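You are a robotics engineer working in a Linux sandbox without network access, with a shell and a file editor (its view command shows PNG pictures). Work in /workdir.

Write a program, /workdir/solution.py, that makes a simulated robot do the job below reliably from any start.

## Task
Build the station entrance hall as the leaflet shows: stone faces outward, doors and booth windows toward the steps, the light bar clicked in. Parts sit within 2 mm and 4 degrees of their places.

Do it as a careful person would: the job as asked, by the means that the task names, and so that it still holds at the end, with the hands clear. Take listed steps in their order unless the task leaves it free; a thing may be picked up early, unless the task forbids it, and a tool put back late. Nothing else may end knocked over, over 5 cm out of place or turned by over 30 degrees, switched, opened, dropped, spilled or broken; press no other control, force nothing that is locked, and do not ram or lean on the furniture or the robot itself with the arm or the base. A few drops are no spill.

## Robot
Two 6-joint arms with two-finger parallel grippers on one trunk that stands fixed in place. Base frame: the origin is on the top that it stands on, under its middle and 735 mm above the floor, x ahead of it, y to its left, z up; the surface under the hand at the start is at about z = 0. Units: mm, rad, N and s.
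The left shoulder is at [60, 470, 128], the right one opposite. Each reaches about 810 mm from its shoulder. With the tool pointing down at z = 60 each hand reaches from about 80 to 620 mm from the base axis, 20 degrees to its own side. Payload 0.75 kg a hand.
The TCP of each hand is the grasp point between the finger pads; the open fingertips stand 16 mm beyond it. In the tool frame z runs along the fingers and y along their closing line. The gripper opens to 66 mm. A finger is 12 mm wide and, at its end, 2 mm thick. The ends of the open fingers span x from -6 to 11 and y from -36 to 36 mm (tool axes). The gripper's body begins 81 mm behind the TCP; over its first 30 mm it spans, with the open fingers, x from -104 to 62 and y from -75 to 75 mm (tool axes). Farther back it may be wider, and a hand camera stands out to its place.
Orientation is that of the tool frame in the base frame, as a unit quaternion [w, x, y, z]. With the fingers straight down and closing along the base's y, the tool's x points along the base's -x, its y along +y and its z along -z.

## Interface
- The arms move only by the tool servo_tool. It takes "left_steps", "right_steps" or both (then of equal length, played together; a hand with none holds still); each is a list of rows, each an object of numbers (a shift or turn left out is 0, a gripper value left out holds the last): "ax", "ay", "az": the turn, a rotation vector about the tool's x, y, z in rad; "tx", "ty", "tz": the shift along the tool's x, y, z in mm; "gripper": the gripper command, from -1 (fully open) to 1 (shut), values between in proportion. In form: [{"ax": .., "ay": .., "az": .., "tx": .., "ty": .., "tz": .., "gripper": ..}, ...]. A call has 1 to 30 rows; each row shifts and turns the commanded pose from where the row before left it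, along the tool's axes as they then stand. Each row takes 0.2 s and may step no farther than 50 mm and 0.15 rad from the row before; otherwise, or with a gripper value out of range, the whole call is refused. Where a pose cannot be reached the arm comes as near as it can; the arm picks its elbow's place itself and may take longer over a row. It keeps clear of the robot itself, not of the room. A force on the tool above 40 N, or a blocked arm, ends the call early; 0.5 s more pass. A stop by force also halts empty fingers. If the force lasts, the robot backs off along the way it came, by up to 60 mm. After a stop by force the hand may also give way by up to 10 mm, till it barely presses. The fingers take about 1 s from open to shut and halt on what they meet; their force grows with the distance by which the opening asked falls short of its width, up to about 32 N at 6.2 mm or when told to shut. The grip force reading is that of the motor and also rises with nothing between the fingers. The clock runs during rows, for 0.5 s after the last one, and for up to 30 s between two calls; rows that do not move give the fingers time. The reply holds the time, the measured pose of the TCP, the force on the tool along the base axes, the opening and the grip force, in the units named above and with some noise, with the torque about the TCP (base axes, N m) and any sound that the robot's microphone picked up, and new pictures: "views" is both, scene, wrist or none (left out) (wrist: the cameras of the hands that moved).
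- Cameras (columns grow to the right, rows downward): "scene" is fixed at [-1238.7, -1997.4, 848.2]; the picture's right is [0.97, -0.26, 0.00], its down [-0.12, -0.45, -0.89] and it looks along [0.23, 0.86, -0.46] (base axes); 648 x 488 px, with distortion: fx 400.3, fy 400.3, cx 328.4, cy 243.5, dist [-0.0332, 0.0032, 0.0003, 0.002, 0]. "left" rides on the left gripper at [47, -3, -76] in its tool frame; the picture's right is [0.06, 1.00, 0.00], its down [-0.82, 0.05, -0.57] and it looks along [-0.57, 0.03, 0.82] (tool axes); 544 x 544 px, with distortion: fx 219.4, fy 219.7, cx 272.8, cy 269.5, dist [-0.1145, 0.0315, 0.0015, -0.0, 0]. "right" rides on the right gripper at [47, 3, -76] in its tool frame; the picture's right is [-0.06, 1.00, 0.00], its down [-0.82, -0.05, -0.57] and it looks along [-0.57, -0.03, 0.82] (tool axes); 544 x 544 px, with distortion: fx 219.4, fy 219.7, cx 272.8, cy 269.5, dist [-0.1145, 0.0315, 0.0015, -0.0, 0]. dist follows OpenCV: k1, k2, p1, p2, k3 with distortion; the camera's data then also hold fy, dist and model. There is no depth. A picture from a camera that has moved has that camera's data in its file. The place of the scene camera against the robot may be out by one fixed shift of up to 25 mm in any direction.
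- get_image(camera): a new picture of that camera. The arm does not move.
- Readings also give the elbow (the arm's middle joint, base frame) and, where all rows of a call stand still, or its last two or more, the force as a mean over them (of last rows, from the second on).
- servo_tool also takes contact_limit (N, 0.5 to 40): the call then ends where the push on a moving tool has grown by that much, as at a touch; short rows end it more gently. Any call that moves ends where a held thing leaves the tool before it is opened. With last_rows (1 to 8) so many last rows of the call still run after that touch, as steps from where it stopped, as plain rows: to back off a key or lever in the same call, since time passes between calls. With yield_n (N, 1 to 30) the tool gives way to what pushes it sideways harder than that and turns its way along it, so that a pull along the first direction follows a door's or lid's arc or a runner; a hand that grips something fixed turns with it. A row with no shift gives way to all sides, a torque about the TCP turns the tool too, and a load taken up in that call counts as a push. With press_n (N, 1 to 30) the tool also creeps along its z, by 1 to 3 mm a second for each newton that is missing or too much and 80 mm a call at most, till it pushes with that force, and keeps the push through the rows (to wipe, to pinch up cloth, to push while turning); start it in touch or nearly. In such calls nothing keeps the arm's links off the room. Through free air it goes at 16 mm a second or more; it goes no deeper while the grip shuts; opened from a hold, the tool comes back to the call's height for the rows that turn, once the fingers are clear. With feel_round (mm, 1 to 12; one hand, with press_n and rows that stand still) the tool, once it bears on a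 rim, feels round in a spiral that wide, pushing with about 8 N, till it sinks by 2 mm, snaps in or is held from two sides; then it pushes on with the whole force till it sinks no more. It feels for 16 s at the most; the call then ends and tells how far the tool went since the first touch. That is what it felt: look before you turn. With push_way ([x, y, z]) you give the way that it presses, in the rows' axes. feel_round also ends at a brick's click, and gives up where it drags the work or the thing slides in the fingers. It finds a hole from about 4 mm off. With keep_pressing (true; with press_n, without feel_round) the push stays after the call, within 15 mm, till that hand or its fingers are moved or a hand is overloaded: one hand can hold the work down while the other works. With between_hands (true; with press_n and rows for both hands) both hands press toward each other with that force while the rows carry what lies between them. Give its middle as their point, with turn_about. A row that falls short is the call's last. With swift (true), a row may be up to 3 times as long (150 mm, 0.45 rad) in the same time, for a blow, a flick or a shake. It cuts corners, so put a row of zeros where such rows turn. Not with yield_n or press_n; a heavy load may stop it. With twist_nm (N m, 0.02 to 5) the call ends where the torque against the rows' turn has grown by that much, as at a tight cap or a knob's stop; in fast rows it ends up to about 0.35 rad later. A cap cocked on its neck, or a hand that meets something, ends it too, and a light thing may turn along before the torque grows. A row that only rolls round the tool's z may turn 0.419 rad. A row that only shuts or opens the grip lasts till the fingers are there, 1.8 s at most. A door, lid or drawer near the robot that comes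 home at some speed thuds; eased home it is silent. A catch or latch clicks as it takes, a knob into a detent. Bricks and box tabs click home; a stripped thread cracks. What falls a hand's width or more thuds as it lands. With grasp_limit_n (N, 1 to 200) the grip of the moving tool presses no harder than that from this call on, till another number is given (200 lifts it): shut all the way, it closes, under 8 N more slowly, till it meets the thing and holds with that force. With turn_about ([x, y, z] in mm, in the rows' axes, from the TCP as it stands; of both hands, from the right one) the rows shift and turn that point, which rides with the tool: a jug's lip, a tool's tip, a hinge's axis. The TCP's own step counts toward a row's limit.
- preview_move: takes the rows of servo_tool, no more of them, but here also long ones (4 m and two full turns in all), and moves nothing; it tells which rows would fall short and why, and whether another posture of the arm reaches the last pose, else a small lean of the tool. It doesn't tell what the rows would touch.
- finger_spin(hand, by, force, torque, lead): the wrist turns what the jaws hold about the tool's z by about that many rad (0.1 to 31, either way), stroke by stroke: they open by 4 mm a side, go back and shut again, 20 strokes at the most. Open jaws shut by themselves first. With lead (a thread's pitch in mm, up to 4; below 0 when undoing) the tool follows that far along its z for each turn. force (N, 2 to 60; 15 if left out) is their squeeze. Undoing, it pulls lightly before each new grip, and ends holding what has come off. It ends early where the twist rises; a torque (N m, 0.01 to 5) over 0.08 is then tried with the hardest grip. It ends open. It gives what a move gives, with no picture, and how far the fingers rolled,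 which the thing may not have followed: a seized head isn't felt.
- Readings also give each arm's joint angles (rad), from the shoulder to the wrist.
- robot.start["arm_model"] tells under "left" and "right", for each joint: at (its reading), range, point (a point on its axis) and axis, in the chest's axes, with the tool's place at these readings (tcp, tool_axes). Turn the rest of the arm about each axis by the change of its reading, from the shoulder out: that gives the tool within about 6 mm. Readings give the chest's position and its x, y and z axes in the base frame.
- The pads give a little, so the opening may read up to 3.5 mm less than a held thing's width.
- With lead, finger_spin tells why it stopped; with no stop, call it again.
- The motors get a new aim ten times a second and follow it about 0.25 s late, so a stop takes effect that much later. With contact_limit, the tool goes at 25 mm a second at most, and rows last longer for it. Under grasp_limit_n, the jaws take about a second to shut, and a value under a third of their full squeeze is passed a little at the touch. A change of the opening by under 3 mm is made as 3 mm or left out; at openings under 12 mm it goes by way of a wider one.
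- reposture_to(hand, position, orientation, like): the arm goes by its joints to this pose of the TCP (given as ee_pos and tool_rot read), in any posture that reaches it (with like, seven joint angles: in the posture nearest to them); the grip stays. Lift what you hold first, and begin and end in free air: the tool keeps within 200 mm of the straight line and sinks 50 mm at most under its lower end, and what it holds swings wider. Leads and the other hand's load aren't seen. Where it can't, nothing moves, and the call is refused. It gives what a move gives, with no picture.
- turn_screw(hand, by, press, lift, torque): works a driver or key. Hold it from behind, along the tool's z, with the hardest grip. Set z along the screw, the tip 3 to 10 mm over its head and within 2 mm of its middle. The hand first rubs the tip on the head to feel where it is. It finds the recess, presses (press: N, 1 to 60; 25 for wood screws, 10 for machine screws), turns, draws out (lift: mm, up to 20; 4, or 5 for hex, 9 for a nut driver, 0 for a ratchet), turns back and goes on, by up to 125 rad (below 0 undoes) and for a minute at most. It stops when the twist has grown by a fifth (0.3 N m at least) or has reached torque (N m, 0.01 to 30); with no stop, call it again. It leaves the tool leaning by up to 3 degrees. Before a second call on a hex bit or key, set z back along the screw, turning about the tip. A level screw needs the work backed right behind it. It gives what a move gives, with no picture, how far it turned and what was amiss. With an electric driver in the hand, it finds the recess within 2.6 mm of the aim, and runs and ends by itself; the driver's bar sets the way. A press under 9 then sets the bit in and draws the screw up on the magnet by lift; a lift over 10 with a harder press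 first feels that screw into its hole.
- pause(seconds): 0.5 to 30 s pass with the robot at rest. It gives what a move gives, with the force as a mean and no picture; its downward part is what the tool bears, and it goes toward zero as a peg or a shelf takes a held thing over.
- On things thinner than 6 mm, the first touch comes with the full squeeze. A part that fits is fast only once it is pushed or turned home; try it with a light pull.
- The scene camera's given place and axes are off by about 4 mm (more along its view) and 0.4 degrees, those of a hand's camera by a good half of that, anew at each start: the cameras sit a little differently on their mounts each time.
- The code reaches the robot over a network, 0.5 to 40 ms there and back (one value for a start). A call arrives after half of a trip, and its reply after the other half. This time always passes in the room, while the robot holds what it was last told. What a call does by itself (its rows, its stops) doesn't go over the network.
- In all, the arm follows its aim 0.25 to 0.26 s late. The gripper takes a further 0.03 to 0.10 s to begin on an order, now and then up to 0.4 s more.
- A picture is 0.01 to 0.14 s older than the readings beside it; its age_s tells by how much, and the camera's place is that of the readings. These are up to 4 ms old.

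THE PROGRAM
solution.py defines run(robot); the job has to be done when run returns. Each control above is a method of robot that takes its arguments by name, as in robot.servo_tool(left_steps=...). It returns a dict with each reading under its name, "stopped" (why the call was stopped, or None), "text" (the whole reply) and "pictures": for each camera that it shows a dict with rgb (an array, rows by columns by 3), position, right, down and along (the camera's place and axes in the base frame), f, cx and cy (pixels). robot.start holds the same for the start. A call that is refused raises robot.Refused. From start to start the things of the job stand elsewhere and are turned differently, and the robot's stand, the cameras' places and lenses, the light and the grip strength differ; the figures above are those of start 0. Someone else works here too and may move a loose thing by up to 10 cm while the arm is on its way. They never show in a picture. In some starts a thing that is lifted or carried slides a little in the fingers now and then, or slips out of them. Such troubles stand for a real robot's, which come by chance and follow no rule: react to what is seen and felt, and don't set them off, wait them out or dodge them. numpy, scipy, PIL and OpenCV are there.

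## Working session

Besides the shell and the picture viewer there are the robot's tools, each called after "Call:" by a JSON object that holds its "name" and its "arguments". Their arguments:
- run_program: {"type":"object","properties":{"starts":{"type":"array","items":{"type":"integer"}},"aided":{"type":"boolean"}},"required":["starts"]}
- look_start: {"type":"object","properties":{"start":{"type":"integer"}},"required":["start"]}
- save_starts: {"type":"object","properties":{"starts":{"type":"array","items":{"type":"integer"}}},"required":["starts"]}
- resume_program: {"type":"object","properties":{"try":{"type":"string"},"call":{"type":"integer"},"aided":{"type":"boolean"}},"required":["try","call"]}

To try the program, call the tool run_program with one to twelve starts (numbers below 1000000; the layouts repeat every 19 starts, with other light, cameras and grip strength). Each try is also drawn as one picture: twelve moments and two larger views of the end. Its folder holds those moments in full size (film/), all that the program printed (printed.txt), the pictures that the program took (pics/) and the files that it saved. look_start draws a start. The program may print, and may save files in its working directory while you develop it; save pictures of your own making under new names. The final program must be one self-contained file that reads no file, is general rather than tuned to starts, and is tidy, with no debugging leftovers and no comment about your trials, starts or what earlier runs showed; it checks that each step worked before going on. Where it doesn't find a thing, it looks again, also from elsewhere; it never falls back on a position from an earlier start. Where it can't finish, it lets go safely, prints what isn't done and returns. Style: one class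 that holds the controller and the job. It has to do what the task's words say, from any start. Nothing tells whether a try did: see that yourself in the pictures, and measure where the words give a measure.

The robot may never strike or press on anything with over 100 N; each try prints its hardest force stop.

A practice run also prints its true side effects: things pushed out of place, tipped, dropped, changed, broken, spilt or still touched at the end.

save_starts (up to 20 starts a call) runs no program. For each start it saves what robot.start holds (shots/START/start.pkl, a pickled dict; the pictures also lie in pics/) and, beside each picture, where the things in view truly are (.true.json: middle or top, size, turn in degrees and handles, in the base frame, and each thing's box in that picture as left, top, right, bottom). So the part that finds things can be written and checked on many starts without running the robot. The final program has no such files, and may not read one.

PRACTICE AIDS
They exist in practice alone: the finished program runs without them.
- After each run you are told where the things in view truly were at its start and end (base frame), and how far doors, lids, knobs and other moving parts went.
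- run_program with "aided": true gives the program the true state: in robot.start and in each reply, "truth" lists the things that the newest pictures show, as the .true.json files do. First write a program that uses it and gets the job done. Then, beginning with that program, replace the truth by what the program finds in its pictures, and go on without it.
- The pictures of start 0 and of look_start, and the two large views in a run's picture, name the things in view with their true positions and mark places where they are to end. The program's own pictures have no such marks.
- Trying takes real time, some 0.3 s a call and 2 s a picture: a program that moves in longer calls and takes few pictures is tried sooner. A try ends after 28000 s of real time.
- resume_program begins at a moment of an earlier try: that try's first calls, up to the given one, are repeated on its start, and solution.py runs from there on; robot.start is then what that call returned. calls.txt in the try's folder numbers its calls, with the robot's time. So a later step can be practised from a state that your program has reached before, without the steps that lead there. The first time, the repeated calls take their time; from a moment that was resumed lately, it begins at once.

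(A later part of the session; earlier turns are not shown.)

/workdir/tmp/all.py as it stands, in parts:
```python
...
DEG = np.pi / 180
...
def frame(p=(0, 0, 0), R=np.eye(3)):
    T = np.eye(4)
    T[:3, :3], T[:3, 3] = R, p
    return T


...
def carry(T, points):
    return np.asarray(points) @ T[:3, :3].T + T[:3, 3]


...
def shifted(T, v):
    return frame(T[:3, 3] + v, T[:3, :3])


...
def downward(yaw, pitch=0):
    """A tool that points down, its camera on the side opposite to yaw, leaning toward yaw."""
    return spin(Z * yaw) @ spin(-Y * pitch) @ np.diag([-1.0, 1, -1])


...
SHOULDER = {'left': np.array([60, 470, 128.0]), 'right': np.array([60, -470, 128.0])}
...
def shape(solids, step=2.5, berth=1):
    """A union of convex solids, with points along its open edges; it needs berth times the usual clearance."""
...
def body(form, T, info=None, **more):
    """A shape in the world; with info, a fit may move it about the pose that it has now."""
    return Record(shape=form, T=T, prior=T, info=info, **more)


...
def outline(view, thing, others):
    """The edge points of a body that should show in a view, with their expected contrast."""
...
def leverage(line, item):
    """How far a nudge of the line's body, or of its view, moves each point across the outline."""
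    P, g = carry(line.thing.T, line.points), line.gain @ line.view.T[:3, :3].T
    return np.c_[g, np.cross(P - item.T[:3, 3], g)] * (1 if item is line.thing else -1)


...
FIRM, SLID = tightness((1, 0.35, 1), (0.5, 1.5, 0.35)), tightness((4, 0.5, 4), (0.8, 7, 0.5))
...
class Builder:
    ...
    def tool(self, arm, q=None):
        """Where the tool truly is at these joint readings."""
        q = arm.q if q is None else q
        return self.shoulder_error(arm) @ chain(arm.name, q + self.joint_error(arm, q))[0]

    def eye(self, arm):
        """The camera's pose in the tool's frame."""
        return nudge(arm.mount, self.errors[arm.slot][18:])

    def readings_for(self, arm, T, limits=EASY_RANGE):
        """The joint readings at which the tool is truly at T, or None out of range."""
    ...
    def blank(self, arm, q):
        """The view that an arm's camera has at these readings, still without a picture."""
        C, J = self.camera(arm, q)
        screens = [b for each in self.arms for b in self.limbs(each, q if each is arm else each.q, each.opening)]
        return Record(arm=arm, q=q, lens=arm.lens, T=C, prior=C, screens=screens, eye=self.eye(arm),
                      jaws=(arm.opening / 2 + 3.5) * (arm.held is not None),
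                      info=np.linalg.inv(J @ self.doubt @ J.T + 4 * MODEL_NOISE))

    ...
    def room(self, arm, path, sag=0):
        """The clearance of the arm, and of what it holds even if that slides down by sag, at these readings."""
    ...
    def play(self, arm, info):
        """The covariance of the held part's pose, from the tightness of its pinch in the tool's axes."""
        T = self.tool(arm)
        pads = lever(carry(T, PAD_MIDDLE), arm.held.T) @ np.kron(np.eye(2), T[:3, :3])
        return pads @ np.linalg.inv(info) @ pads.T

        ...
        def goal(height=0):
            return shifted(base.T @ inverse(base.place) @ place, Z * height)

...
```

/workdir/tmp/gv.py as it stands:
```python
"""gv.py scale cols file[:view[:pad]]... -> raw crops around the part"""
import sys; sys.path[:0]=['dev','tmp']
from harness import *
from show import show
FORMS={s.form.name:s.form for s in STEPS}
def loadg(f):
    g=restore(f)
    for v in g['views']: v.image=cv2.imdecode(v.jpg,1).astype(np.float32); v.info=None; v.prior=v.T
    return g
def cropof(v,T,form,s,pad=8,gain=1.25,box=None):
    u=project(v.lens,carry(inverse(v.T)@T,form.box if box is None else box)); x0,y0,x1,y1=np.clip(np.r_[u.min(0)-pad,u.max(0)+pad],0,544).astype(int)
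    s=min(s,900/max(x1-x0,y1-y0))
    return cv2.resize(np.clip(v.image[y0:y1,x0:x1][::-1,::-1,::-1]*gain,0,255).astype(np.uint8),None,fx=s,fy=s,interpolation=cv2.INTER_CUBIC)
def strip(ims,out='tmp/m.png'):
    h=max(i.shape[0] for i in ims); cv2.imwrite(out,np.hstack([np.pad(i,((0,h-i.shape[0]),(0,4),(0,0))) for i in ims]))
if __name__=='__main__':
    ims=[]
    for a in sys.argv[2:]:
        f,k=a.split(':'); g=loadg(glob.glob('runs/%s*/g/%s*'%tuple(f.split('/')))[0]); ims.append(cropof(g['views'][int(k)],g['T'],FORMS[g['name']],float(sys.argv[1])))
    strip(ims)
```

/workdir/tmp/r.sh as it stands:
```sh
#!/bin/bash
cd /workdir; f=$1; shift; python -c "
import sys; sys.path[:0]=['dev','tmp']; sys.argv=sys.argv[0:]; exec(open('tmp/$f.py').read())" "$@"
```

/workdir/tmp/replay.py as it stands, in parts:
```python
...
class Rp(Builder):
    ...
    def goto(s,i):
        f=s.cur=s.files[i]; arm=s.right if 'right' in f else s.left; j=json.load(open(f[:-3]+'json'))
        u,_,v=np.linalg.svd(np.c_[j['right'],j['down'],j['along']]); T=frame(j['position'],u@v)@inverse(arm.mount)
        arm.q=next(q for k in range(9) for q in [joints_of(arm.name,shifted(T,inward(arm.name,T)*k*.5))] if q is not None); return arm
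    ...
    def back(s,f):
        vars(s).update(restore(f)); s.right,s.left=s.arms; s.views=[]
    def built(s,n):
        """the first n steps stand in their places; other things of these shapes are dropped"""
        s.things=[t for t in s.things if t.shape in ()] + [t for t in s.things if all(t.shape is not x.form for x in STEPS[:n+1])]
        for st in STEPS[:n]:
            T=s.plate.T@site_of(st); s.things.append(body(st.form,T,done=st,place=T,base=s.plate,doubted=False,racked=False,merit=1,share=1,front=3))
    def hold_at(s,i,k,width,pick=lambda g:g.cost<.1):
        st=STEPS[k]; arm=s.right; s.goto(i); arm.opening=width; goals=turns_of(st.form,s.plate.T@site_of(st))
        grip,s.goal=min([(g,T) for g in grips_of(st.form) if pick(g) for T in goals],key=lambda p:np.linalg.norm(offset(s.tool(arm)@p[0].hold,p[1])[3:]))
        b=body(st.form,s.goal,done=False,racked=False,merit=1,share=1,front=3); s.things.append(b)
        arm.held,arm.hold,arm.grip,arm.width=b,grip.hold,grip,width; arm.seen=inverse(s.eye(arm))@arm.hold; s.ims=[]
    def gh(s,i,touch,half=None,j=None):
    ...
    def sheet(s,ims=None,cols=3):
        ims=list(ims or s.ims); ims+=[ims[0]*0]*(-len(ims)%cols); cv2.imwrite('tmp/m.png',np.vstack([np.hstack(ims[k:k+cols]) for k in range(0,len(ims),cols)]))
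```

```bash
cd /workdir && cat tmp/plan.py tmp/replay.py; ls runs | tail -30; ls runs/045_start*/ | head -30
```

```text
"""offline planning of whole jobs"""
from gv import *
class P(Builder):
    def __init__(s,n):
        s.start=pickle.load(open(f'shots/{n}/start.pkl','rb')); Builder.__init__(s,s); T=upright(352,-200-100*(n in(13,14,15)),21,-90*DEG)
        s.plate=body(PLATE,T,place=T); s.scenery+=[body(f,T) for f in BOARD]+[s.plate]
        s.things=[body(FORMS[k],T,done=False,racked=False,doubted=False) for k,T in pickle.load(open('tmp/lay/%d.pkl'%n,'rb'))]
        for a in s.arms: s.park(a)
        s.keep_out=[]
    def park(s,arm): arm.q=s.readings_for(arm,HOMES[arm.name])
    def recover(s): pass
    def loose(s,form):
        C=[t for t in s.things if t.shape is form and not t.done]
        if not C: raise Trouble('MISSING')
        return min(C,key=lambda t:nearness(t.T[:3,3],SHOULDER['right']))
    def bring(s,arm,T): pass
    def tool(s,arm,q=None): arm.hold=frame() if arm.hold is None else arm.hold; return Builder.tool(s,arm,q)
    def inspect(s,t): return t
    Refused=KeyError
    def grasp(s,arm,thing,grip): s.cur=thing; s.o=' %s(%d %d %s)%s%.0f'%(thing.shape.name[:5],*thing.T[:2,3],up(thing.T),arm.name[0],grip.cost); s.c=grip.cost; return True
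    def set_down(s,arm,T):
        if T[2,2]>.9: T=s.grounded(s.cur.shape,upright(*T[:3,3],heading(T) if abs(T[2,0])<.1 else np.arctan2(-T[0,1],T[1,1]))[None])[0]
        s.cur.T=T; s.deposits.append(T[:3,3]); s.out+=s.o+'>(%d %d %s)'%(*T[:2,3],up(T))
    def seat(s,step,base,place):
        s.cur.T=s.cur.place=place; s.cur.done=step
        if s.c>1.2: s.out+=s.o+'!'
def up(T): return '%s%s'%('-+'[int(T[2,np.abs(T[2,:3]).argmax()]>0)],'xyz'[np.abs(T[2,:3]).argmax()])
if __name__=='__main__':
  for n in map(int,sys.argv[1:]):
    b=P(n); b.out=''; t0=time.time(); b.set_up=lambda:None; b.straighten=lambda x:None; b.build()
    print(n,b.out,'%.0fs'%(time.time()-t0),flush=True)
"""offline state from the pictures of an unaided run"""
from gv import *
import json
class Rp(Builder):
    def __init__(s,run):
        s.run=run; n=int(run.split('start')[-1]); s.n=n%19; s.start=pickle.load(open(f'shots/{s.n}/start.pkl','rb')); Builder.__init__(s,s)
        s.files={int(os.path.basename(f).split('_')[0]):f for f in glob.glob(f'runs/{run}/pics/*.png') if not os.path.basename(f).startswith('000')}
        for a in s.arms: a.q=s.readings_for(a,HOMES[a.name])
    def get_image(s,camera): return {'pictures':{camera:{'rgb':cv2.imread(s.cur)[...,::-1].copy()}}}
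    def goto(s,i):
        f=s.cur=s.files[i]; arm=s.right if 'right' in f else s.left; j=json.load(open(f[:-3]+'json'))
        u,_,v=np.linalg.svd(np.c_[j['right'],j['down'],j['along']]); T=frame(j['position'],u@v)@inverse(arm.mount)
        arm.q=next(q for k in range(9) for q in [joints_of(arm.name,shifted(T,inward(arm.name,T)*k*.5))] if q is not None); return arm
    def view(s,i,reg=True):
        v=s.snap(s.goto(i))
        if reg and s.plate is not None: s.register(v)
        return v
    def begin(s,n=17):
        I=sorted(s.files)[:n]; assert s.find_plate(s.view(I[0])); s.views=[]
        for i in I[1:]:
            if 'left' in s.files[i] and not s.things: s.take_in(s.views); s.right.q=s.readings_for(s.right,HOMES['right'])
            s.views.append(s.view(i))
        s.keep_out=[]
    def world(s,T): return upright(352,-200-100*(s.n in(13,14,15)),21,-90*DEG)@inverse(s.plate.T)@T
    def list(s):
        for t in s.things: T=s.world(t.T); print('  %-13s merit %.2f share %.2f'%(t.shape.name,getattr(t,'merit',0),t.share),carry(T,t.shape.middle).round(1),'yaw %.0f tilt %.0f'%(heading(T)/DEG,np.arccos(min(T[2,2],1))/DEG))
        print('  missing',[f.name for f in s.missing()])
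    def load(s,ck):
        vars(s).update(restore('runs/%s/ck_%d.pkl'%(s.run,ck))); s.right,s.left=s.arms
        s.L=pickle.load(open('runs/%s/calls.pkl'%s.run,'rb')); G=[n for n,k,kw,r in s.L if k=='get_image']; s.pic=dict(zip(G,sorted(s.files)))
        for a in s.arms: a.held=None
    def at(s,call,reg=True):
        r=[r for n,k,kw,r in s.L if n<call and 'left_ee_pos' in r and 'left_joint angles' in r][-1]; s.read(r); return s.view(s.pic[call],reg)
    def before(s,call,n=2): return [s.at(c) for c in sorted(c for c in s.pic if c<=call)[-n:]]
    def truth(s,call,name):
        return [t for t in [r['truth'] for n,k,kw,r in s.L if n<=call and r.get('truth')][-1] if t['name']==NAMES.get(name,name)]
    def true_pose(s,t,form):
        return s.plate.T@inverse(s.world(s.plate.T))@upright(*t['centre'],t['yaw']*DEG)@frame(-form.middle)
    def loud(s,n=1):
        ap=s.appraise; s.shown=[]
        def appraise(views,form,T):
            t=ap(views,form,T); g,a=evidence(views,form,t.T[None]); W=s.world(t.T)
            print('  merit %.2f share %.2f n %d gain/area %.2f area %.0f marks %s'%(t.merit,t.share,t.count,g[0]/(a[0]+1),a[0],np.round(marks(views,t),1)),carry(W,form.middle).round(1),'yaw %.0f tilt %.0f'%(heading(W)/DEG,np.arccos(min(W[2,2],1))/DEG))
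            if len(s.shown)<n: s.shown.append(np.hstack([cv2.resize(overlay(v,LAST[2],4),(420,420)) for v in LAST[0]]))
            return t
        s.appraise=appraise
    def keep(s,f): save({k:v for k,v in vars(s).items() if k not in('robot','views','start','reply','snap','gauge')},f)
    def back(s,f):
        vars(s).update(restore(f)); s.right,s.left=s.arms; s.views=[]
    def built(s,n):
        """the first n steps stand in their places; other things of these shapes are dropped"""
        s.things=[t for t in s.things if t.shape in ()] + [t for t in s.things if all(t.shape is not x.form for x in STEPS[:n+1])]
        for st in STEPS[:n]:
            T=s.plate.T@site_of(st); s.things.append(body(st.form,T,done=st,place=T,base=s.plate,doubted=False,racked=False,merit=1,share=1,front=3))
    def hold_at(s,i,k,width,pick=lambda g:g.cost<.1):
        st=STEPS[k]; arm=s.right; s.goto(i); arm.opening=width; goals=turns_of(st.form,s.plate.T@site_of(st))
        grip,s.goal=min([(g,T) for g in grips_of(st.form) if pick(g) for T in goals],key=lambda p:np.linalg.norm(offset(s.tool(arm)@p[0].hold,p[1])[3:]))
        b=body(st.form,s.goal,done=False,racked=False,merit=1,share=1,front=3); s.things.append(b)
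        arm.held,arm.hold,arm.grip,arm.width=b,grip.hold,grip,width; arm.seen=inverse(s.eye(arm))@arm.hold; s.ims=[]
    def gh(s,i,touch,half=None,j=None):
        j=j or i+1; arm=s.right; b=arm.held; goal=s.goal; form=b.shape
        s.goto(j); s.goto(i); b.T=s.tool(arm)@arm.hold
        def sn(a): s.cur=s.files[i if a is s.right else j]; return Builder.snap(s,a)
        def ga(thing,views,c,w):
            T=thing.T; V=Builder.gauge(s,thing,views,c,w); tries,q=s.trials
            for t,g in zip(tries,q): print('    %s share %.2f n %s g %.1f'%('*' if t.views is V else ' ',t.share,[int(v.count) for v in t.views],g),s6(offset(t.T,goal)),'sd',np.sqrt(np.diag(t.spread))[:3].round(1))
            best=[t for t in tries if t.views is V][0]
            def one(v):
                u=project(v.lens,carry(inverse(v.T)@T,form.box)); c=(u.max(0)+u.min(0))/2; h=half or np.ptp(u,axis=0).max()/2+8
                return cv2.resize(overlay(v,best.lines,6,box=np.r_[c-h,c+h]),(426,426),interpolation=cv2.INTER_AREA)
            s.ims+=[one(v) for v in V]; print('    cams',['%.2f/%d'%(v.share,v.count) for v in views]); return V
        s.snap,s.gauge=sn,ga
        print(i,'prior',s6(offset(b.T,goal))); ok=s.gauge_held(arm,s.arms,touch); print('   ->',ok,s6(offset(b.T,goal)),np.round(misfit(form,b.T,goal),1),'slide %.1f'%s.slide(arm))
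        del s.snap,s.gauge
    def sheet(s,ims=None,cols=3):
        ims=list(ims or s.ims); ims+=[ims[0]*0]*(-len(ims)%cols); cv2.imwrite('tmp/m.png',np.vstack([np.hstack(ims[k:k+cols]) for k in range(0,len(ims),cols)]))
044_start100
044_start101
044_start102
044_start103
044_start104
044_start105
044_start106
044_start107
044_start108
044_start109
045_start103
045_start104
045_start109
045_start91
045_start92
045_start93
045_start94
045_start95
045_start96
045_start98
046_start110
046_start111
046_start112
046_start113
046_start114
046_start115
046_start116
046_start117
046_start118
046_start119
runs/045_start103/:
all.py
calls.pkl
calls.txt
ck_1045.pkl
ck_1076.pkl
ck_1097.pkl
ck_1123.pkl
ck_1202.pkl
ck_122.pkl
ck_145.pkl
ck_167.pkl
ck_344.pkl
ck_367.pkl
ck_384.pkl
ck_407.pkl
ck_424.pkl
ck_448.pkl
ck_461.pkl
ck_485.pkl
ck_523.pkl
ck_555.pkl
ck_570.pkl
ck_59.pkl
ck_600.pkl
ck_612.pkl
ck_635.pkl
ck_652.pkl
ck_674.pkl
ck_689.pkl
```

```bash
cd /workdir && cat runs/04[135]_start*/log.txt | grep -o "cams [0-9./ ]*" | python -c "
import sys,numpy as np
R=[];L=[]
for l in sys.stdin:
    a=l.split()[1:]
    if len(a)==2: R.append(float(a[0].split('/')[1])); L.append(float(a[1].split('/')[1]))
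R,L=np.array(R),np.array(L); print(len(R)); 
for x in (R,L,np.maximum(R,L)): print(np.percentile(x,[0,0.5,1,5,25,50,75]).round(2))
"; cat > tmp/q1.py <<'E'
from replay import *
b=Rp('046_start112'); b.back('tmp/r112.pkl'); b.built(0); b.hold_at(171,0,34)
I=[i for i in sorted(b.files) if i>=171][:24]; print([(i,'r' if 'right' in b.files[i] else 'l') for i in I])
for i in I[::2]: b.gh(i,i in (184,196))
E
bash tmp/r.sh q1 2>&1 | cut -c1-150 | grep -v "^      share"
```

```text
2588
[0.   0.32 0.37 0.5  0.7  0.77 0.84]
[0.45 0.55 0.58 0.66 0.75 0.79 0.82]
[0.45 0.58 0.6  0.71 0.78 0.81 0.85]
[(171, 'r'), (172, 'l'), (175, 'r'), (176, 'l'), (184, 'r'), (185, 'l'), (189, 'r'), (190, 'l'), (196, 'r'), (197, 'l'), (200, 'r'), (201, 'l'), (208,
171 prior [-6.7 1.9 22.7 | 0.7 1.1 -0.2]
    * share 0.40 n [74, 0] g 1.1 [-5.3 2.0 22.5 | 0.7 0.9 -0.2] sd [0.3 0.2 0.6]
    cams ['0.86/267', '0.80/233']
   -> True [-5.3 2.0 22.5 | 0.7 0.9 -0.2] [ 5.3 22.8  1.2] slide 1.4
175 prior [-1.3 -1.4 8.1 | -0.4 0.2 0.2]
    * share 0.37 n [79, 0] g 1.0 [-1.1 -0.9 8.0 | -0.3 -0.0 0.1] sd [0.3 0.2 0.6]
    cams ['0.85/265', '0.77/228']
   -> True [-1.1 -0.9 8.0 | -0.3 -0.0 0.1] [1.1 8.1 0.3] slide 1.5
184 prior [0.7 1.1 0.1 | 0.2 -0.1 -0.2]
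    * share 0.26 n [69, 0] g 0.8 [1.0 0.4 -0.8 | 0.2 -0.6 -0.2] sd [0.4 0.3 0.7]
    cams ['0.81/258', '0.78/220']
   -> False [0.7 1.1 0.1 | 0.2 -0.1 -0.2] [1.1 0.2 0.2] slide 1.5
189 prior [1.2 1.1 2.6 | 0.0 -2.2 0.0]
    * share 0.30 n [69, 0] g 1.1 [1.1 0.4 1.6 | 0.1 -2.5 -0.1] sd [0.4 0.3 0.7]
    cams ['0.83/285', '0.77/222']
   -> True [1.1 0.4 1.6 | 0.1 -2.5 -0.1] [1.2 1.9 2.5] slide 1.8
196 prior [0.8 0.7 -0.7 | 0.1 -0.6 -0.1]
    * share 0.30 n [68, 0] g 0.9 [1.5 0.4 -1.6 | 0.0 -0.9 -0.0] sd [0.4 0.3 0.7]
    cams ['0.83/258', '0.76/220']
   -> True [1.5 0.4 -1.6 | 0.0 -0.9 -0.0] [ 1.5 -1.5  0.9] slide 2.8
200 prior [1.7 0.5 -0.3 | -0.1 -3.0 -0.0]
    * share 0.31 n [68, 2] g 1.2 [1.6 0.5 -0.4 | -0.1 -2.8 -0.1] sd [0.4 0.3 0.6]
    cams ['0.85/284', '0.78/220']
   -> True [1.6 0.5 -0.4 | -0.1 -2.8 -0.1] [1.6 0.  2.8] slide 2.7
208 prior [3.6 1.2 -1.4 | -0.2 -3.6 0.0]
    * share 0.28 n [69, 0] g 1.1 [1.9 0.4 -1.7 | -0.2 -3.1 -0.0] sd [0.4 0.3 0.7]
    cams ['0.85/287', '0.77/221']
   -> False [3.4 1.0 -1.6 | -0.2 -3.5 0.0] [ 3.4 -1.   3.6] slide 2.7
215 prior [19.7 1.0 7.1 | 1.4 -5.5 -0.7]
    * share 0.38 n [79, 4] g 1.4 [19.2 2.2 6.7 | 1.4 -4.0 -0.7] sd [0.5 0.3 0.6]
    cams ['0.01/293', '0.20/229']
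   -> True [19.2 2.2 6.7 | 1.4 -4.0 -0.7] [19.4  7.6  4.3] slide 2.9
225 prior [0.3 -0.3 9.6 | 0.8 -2.1 0.1]
    * share 0.31 n [71, 5] g 1.4 [0.6 -0.5 11.6 | 0.8 -2.1 0.1] sd [0.3 0.4 0.7]
    cams ['0.01/299', '0.22/229']
   -> True [0.6 -0.5 11.6 | 0.8 -2.1 0.1] [ 0.7 12.1  2.3] slide 2.3
232 prior [1.9 0.9 4.8 | 0.3 -1.3 0.2]
    * share 0.30 n [71, 2] g 1.2 [1.0 0.7 5.1 | 0.3 -1.6 0.2] sd [0.4 0.4 0.7]
    cams ['0.00/279', '0.20/222']
   -> True [1.0 0.7 5.1 | 0.3 -1.6 0.2] [1.  5.4 1.6] slide 1.3
236 prior [-0.6 -0.8 10.4 | -0.0 -0.5 0.1]
    * share 0.31 n [71, 1] g 1.1 [-0.2 -1.4 10.6 | -0.1 -0.6 0.2] sd [0.4 0.3 0.8]
    cams ['0.01/277', '0.21/229']
   -> True [-0.2 -1.4 10.6 | -0.1 -0.6 0.2] [ 1.4 10.7  0.6] slide 1.6
245 prior [-1.5 -1.0 9.8 | -0.3 -0.3 0.0]
    * share 0.32 n [79, 1] g 1.0 [-1.8 -1.4 9.8 | -0.4 -0.4 -0.0] sd [0.4 0.3 0.8]
    cams ['0.01/279', '0.22/228']
   -> True [-1.8 -1.4 9.8 | -0.4 -0.4 -0.0] [ 1.9 10.   0.6] slide 1.5
```

```bash
cd /workdir && cat > tmp/q1.py <<'E'
from replay import *
b=Rp('046_start112'); b.back('tmp/r112.pkl'); b.built(0); b.hold_at(171,0,34)
for i in (171,175,184): b.gh(i,i in (184,196))
b.sheet(b.ims[::2]+b.ims[1::2])
E
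bash tmp/r.sh q1 2>&1 | cut -c1-150
```

```text
171 prior [-6.7 1.9 22.7 | 0.7 1.1 -0.2]
    * share 0.40 n [74, 0] g 1.1 [-5.3 2.0 22.5 | 0.7 0.9 -0.2] sd [0.3 0.2 0.6]
      share 0.40 n [73, 1] g 1.1 [-5.2 1.9 22.4 | 0.7 1.1 -0.2] sd [0.3 0.2 0.7]
      share 0.35 n [66, 11] g 1.2 [-3.7 1.4 19.2 | 0.2 0.2 0.0] sd [0.3 0.3 0.6]
      share 0.37 n [71, 2] g 0.9 [-5.2 2.4 22.8 | -0.7 -0.1 -0.5] sd [0.3 0.2 0.7]
    cams ['0.86/267', '0.80/233']
   -> True [-5.3 2.0 22.5 | 0.7 0.9 -0.2] [ 5.3 22.8  1.2] slide 1.4
175 prior [-1.3 -1.4 8.1 | -0.4 0.2 0.2]
    * share 0.37 n [79, 0] g 1.0 [-1.1 -0.9 8.0 | -0.3 -0.0 0.1] sd [0.3 0.2 0.6]
      share 0.37 n [79, 0] g 1.1 [-0.9 -1.0 7.5 | -0.3 0.1 0.1] sd [0.4 0.3 0.8]
      share 0.36 n [67, 9] g 1.1 [0.4 -1.3 4.9 | 0.1 -0.4 0.2] sd [0.3 0.3 0.5]
      share 0.12 n [83, 7] g -2.0 [5.0 -1.5 11.8 | -0.5 2.8 -0.2] sd [0.6 0.2 0.8]
    cams ['0.85/265', '0.77/228']
   -> True [-1.1 -0.9 8.0 | -0.3 -0.0 0.1] [1.1 8.1 0.3] slide 1.5
184 prior [0.7 1.1 0.1 | 0.2 -0.1 -0.2]
    * share 0.26 n [69, 0] g 0.8 [1.0 0.4 -0.8 | 0.2 -0.6 -0.2] sd [0.4 0.3 0.7]
      share 0.27 n [69, 0] g 0.8 [1.7 0.6 -2.3 | 0.3 -0.7 -0.2] sd [0.5 0.4 1.1]
      share 0.28 n [64, 4] g 0.9 [2.9 -0.1 -4.3 | -1.3 -1.7 -1.1] sd [0.4 0.3 0.7]
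      share 0.11 n [78, 1] g -1.7 [2.9 -0.4 8.0 | 0.5 -7.7 -0.1] sd [0.5 0.2 1. ]
    cams ['0.81/258', '0.78/220']
   -> False [0.7 1.1 0.1 | 0.2 -0.1 -0.2] [1.1 0.2 0.2] slide 1.5
```

View /workdir/tmp/m.png

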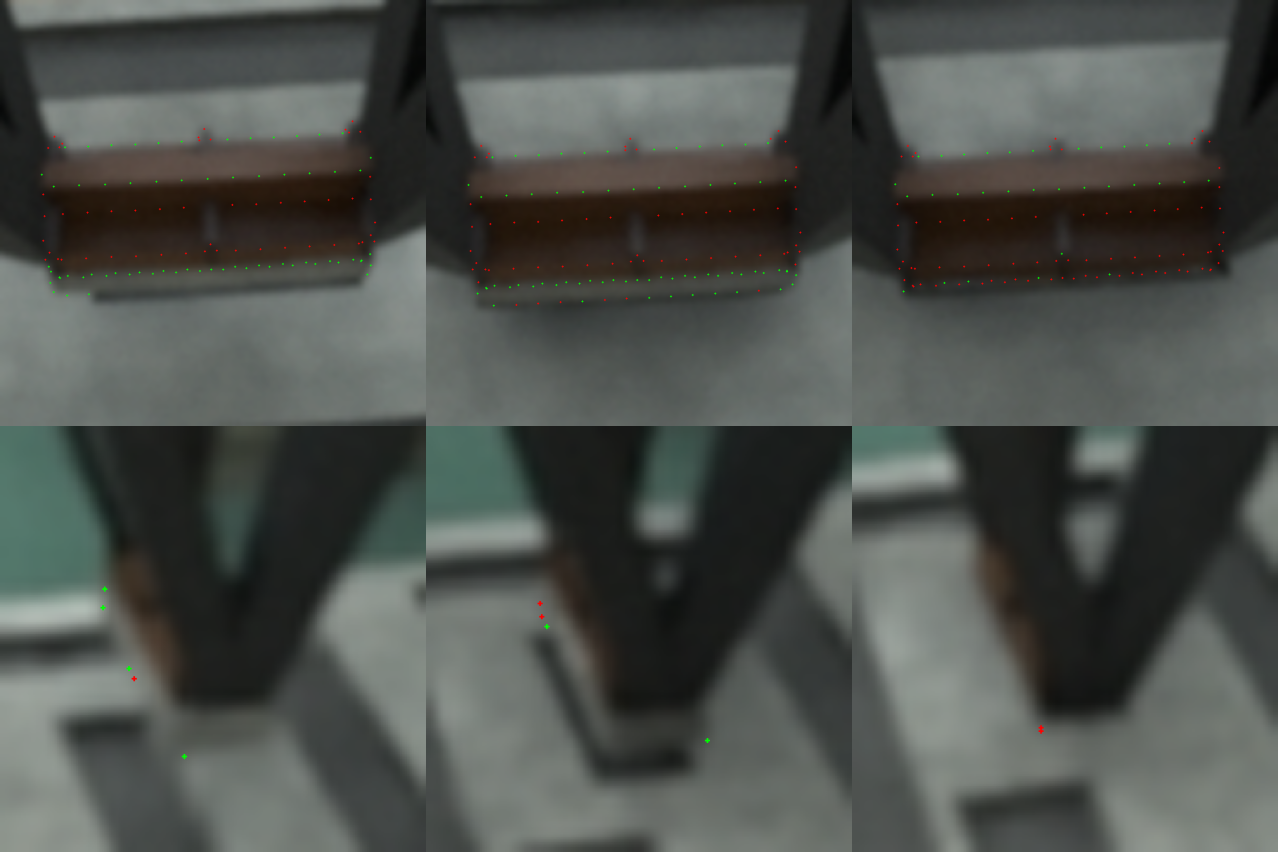

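```bash
cd /workdir && cat > tmp/q2.py <<'E'
from replay import *
def cands(b,T,turns,dist=(230,280,340,420),slants=(35,50,65)):
    thing=b.right.held; others=b.scenery+[o for o in b.things if o is not thing]
    def insight(arm,q):
        line=outline(b.blank(arm,q),body(thing.shape,T),others); J=leverage(line,line.thing); return J.T*line.span@J,line.span.sum()
    known=np.linalg.inv(b.play(b.right,SLID))+insight(b.right,b.right.q)[0]; weights=np.r_[1,1,.3,0,0,thing.shape.high[0]**2]
    target=carry(T,thing.shape.middle*(1,1,.5)); out=[]; arm=b.left; toward=np.arctan2(*(target-SHOULDER['left'])[1::-1])
    for d,s,t in product(dist,slants,turns):
        R=downward(toward+t*DEG,s*DEG); sight=np.array([0,-.55,1])/np.hypot(.55,1); G=frame(target-R@carry(b.eye(arm),sight*d),R); q=b.readings_for(arm,G)
        if q is not None and b.room(arm,[q])[0]>28:
            I,n=insight(arm,q); out.append((np.diag(np.linalg.inv(known+I))@weights,d,s,t,n,(b.blank(arm,q).T[:3,3]-T[:3,3]).round()))
    print('alone %.2f'%(np.diag(np.linalg.inv(known))@weights),len(out))
    for o in sorted(out,key=lambda o:o[0])[:8]: print('   %.3f d %d slant %d turn %d n %.0f'%o[:5],o[5])
for run,k,i,w in (('112',0,171,34),('113',9,676,11),('116',11,631,11)):
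    b=Rp('046_start'+run); b.back('tmp/r%s.pkl'%run); b.built(k); b.hold_at(i,k,w); b.right.held.T=b.tool(b.right)@b.right.hold; b.left.opening=66
    print(run,'was',(b.blank(b.left,b.goto(i+1).q).T[:3,3]-b.goal[:3,3]).round()); T=shifted(b.goal,Z*9)
    cands(b,T,(0,-40,40,-80,80,-130,130)); t0=time.time(); cands(b,T,range(-80,81,20),slants=(35,50,65,75)); print(time.time()-t0)
E
bash tmp/r.sh q2
```

```text
112 was [ 81. 273. 197.]
alone 0.42 8
   0.177 d 340 slant 50 turn -40 n 16 [ 78. 272. 193.]
   0.210 d 420 slant 65 turn -40 n 12 [110. 382. 139.]
   0.211 d 280 slant 50 turn 0 n 11 [-95. 213. 159.]
   0.226 d 420 slant 50 turn -40 n 12 [ 96. 336. 237.]
   0.268 d 340 slant 50 turn 0 n 8 [-115.  259.  193.]
   0.320 d 340 slant 35 turn 0 n 5 [-92. 205. 260.]
   0.327 d 420 slant 50 turn 0 n 5 [-142.  319.  237.]
   0.397 d 420 slant 35 turn 0 n 3 [-113.  253.  320.]
alone 0.42 15
   0.177 d 340 slant 50 turn -40 n 16 [ 78. 272. 193.]
   0.183 d 280 slant 50 turn -20 n 14 [-16. 232. 159.]
   0.187 d 280 slant 50 turn 20 n 20 [-162.  168.  159.]
   0.210 d 420 slant 65 turn -40 n 12 [110. 382. 139.]
   0.211 d 280 slant 50 turn 0 n 11 [-95. 213. 159.]
   0.226 d 420 slant 50 turn -40 n 12 [ 96. 336. 237.]
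   0.226 d 340 slant 50 turn -20 n 11 [-20. 282. 193.]
   0.235 d 340 slant 50 turn 20 n 15 [-197.  204.  193.]
0.37503671646118164
113 was [-76. 220. 181.]
alone 1.35 12
   0.428 d 280 slant 50 turn 0 n 26 [-80. 219. 181.]
   0.561 d 340 slant 50 turn 0 n 20 [-98. 266. 215.]
   0.570 d 280 slant 65 turn 0 n 23 [-91. 249. 116.]
   0.664 d 340 slant 65 turn 0 n 19 [-111.  303.  135.]
   0.683 d 420 slant 50 turn 0 n 17 [-121.  328.  259.]
   0.704 d 420 slant 35 turn 0 n 15 [-96. 260. 342.]
   0.793 d 280 slant 50 turn -40 n 10 [ 79. 219. 181.]
   0.865 d 340 slant 50 turn -40 n 8 [ 96. 266. 215.]
alone 1.35 29
   0.326 d 230 slant 65 turn 20 n 40 [-140.  167.  100.]
   0.348 d 230 slant 75 turn 20 n 39 [-146.  174.   61.]
   0.417 d 280 slant 65 turn 20 n 32 [-171.  203.  116.]
   0.428 d 280 slant 50 turn 0 n 26 [-80. 219. 181.]
   0.436 d 280 slant 75 turn 20 n 31 [-178.  212.   68.]
   0.561 d 340 slant 50 turn 0 n 20 [-98. 266. 215.]
   0.570 d 280 slant 65 turn 0 n 23 [-91. 249. 116.]
   0.587 d 340 slant 50 turn -20 n 27 [ -1. 283. 215.]
0.5289592742919922
116 was [ 82. 255. 121.]
alone 1.23 10
   0.386 d 340 slant 50 turn 0 n 23 [-108.  261.  215.]
   0.389 d 280 slant 65 turn -40 n 23 [ 80. 253. 116.]
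   0.407 d 340 slant 50 turn -40 n 21 [ 85. 270. 215.]
   0.433 d 340 slant 65 turn 0 n 19 [-123.  298.  136.]
   0.447 d 340 slant 65 turn -40 n 19 [ 97. 307. 136.]
   0.478 d 420 slant 50 turn 0 n 17 [-133.  323.  260.]
   0.494 d 420 slant 50 turn -40 n 17 [105. 333. 260.]
   0.528 d 420 slant 65 turn -40 n 14 [120. 379. 161.]
alone 1.23 36
   0.251 d 230 slant 65 turn 20 n 40 [-147.  161.  100.]
   0.265 d 230 slant 75 turn 20 n 40 [-153.  168.   61.]
   0.295 d 280 slant 50 turn 20 n 32 [-157.  172.  182.]
   0.331 d 230 slant 65 turn -60 n 22 [133. 173. 100.]
   0.362 d 230 slant 75 turn -20 n 34 [ -9. 227.  61.]
   0.364 d 230 slant 75 turn -40 n 28 [ 69. 217.  61.]
   0.384 d 280 slant 65 turn -20 n 28 [-11. 265. 116.]
   0.386 d 340 slant 50 turn 0 n 23 [-108.  261.  215.]
0.6780667304992676
```

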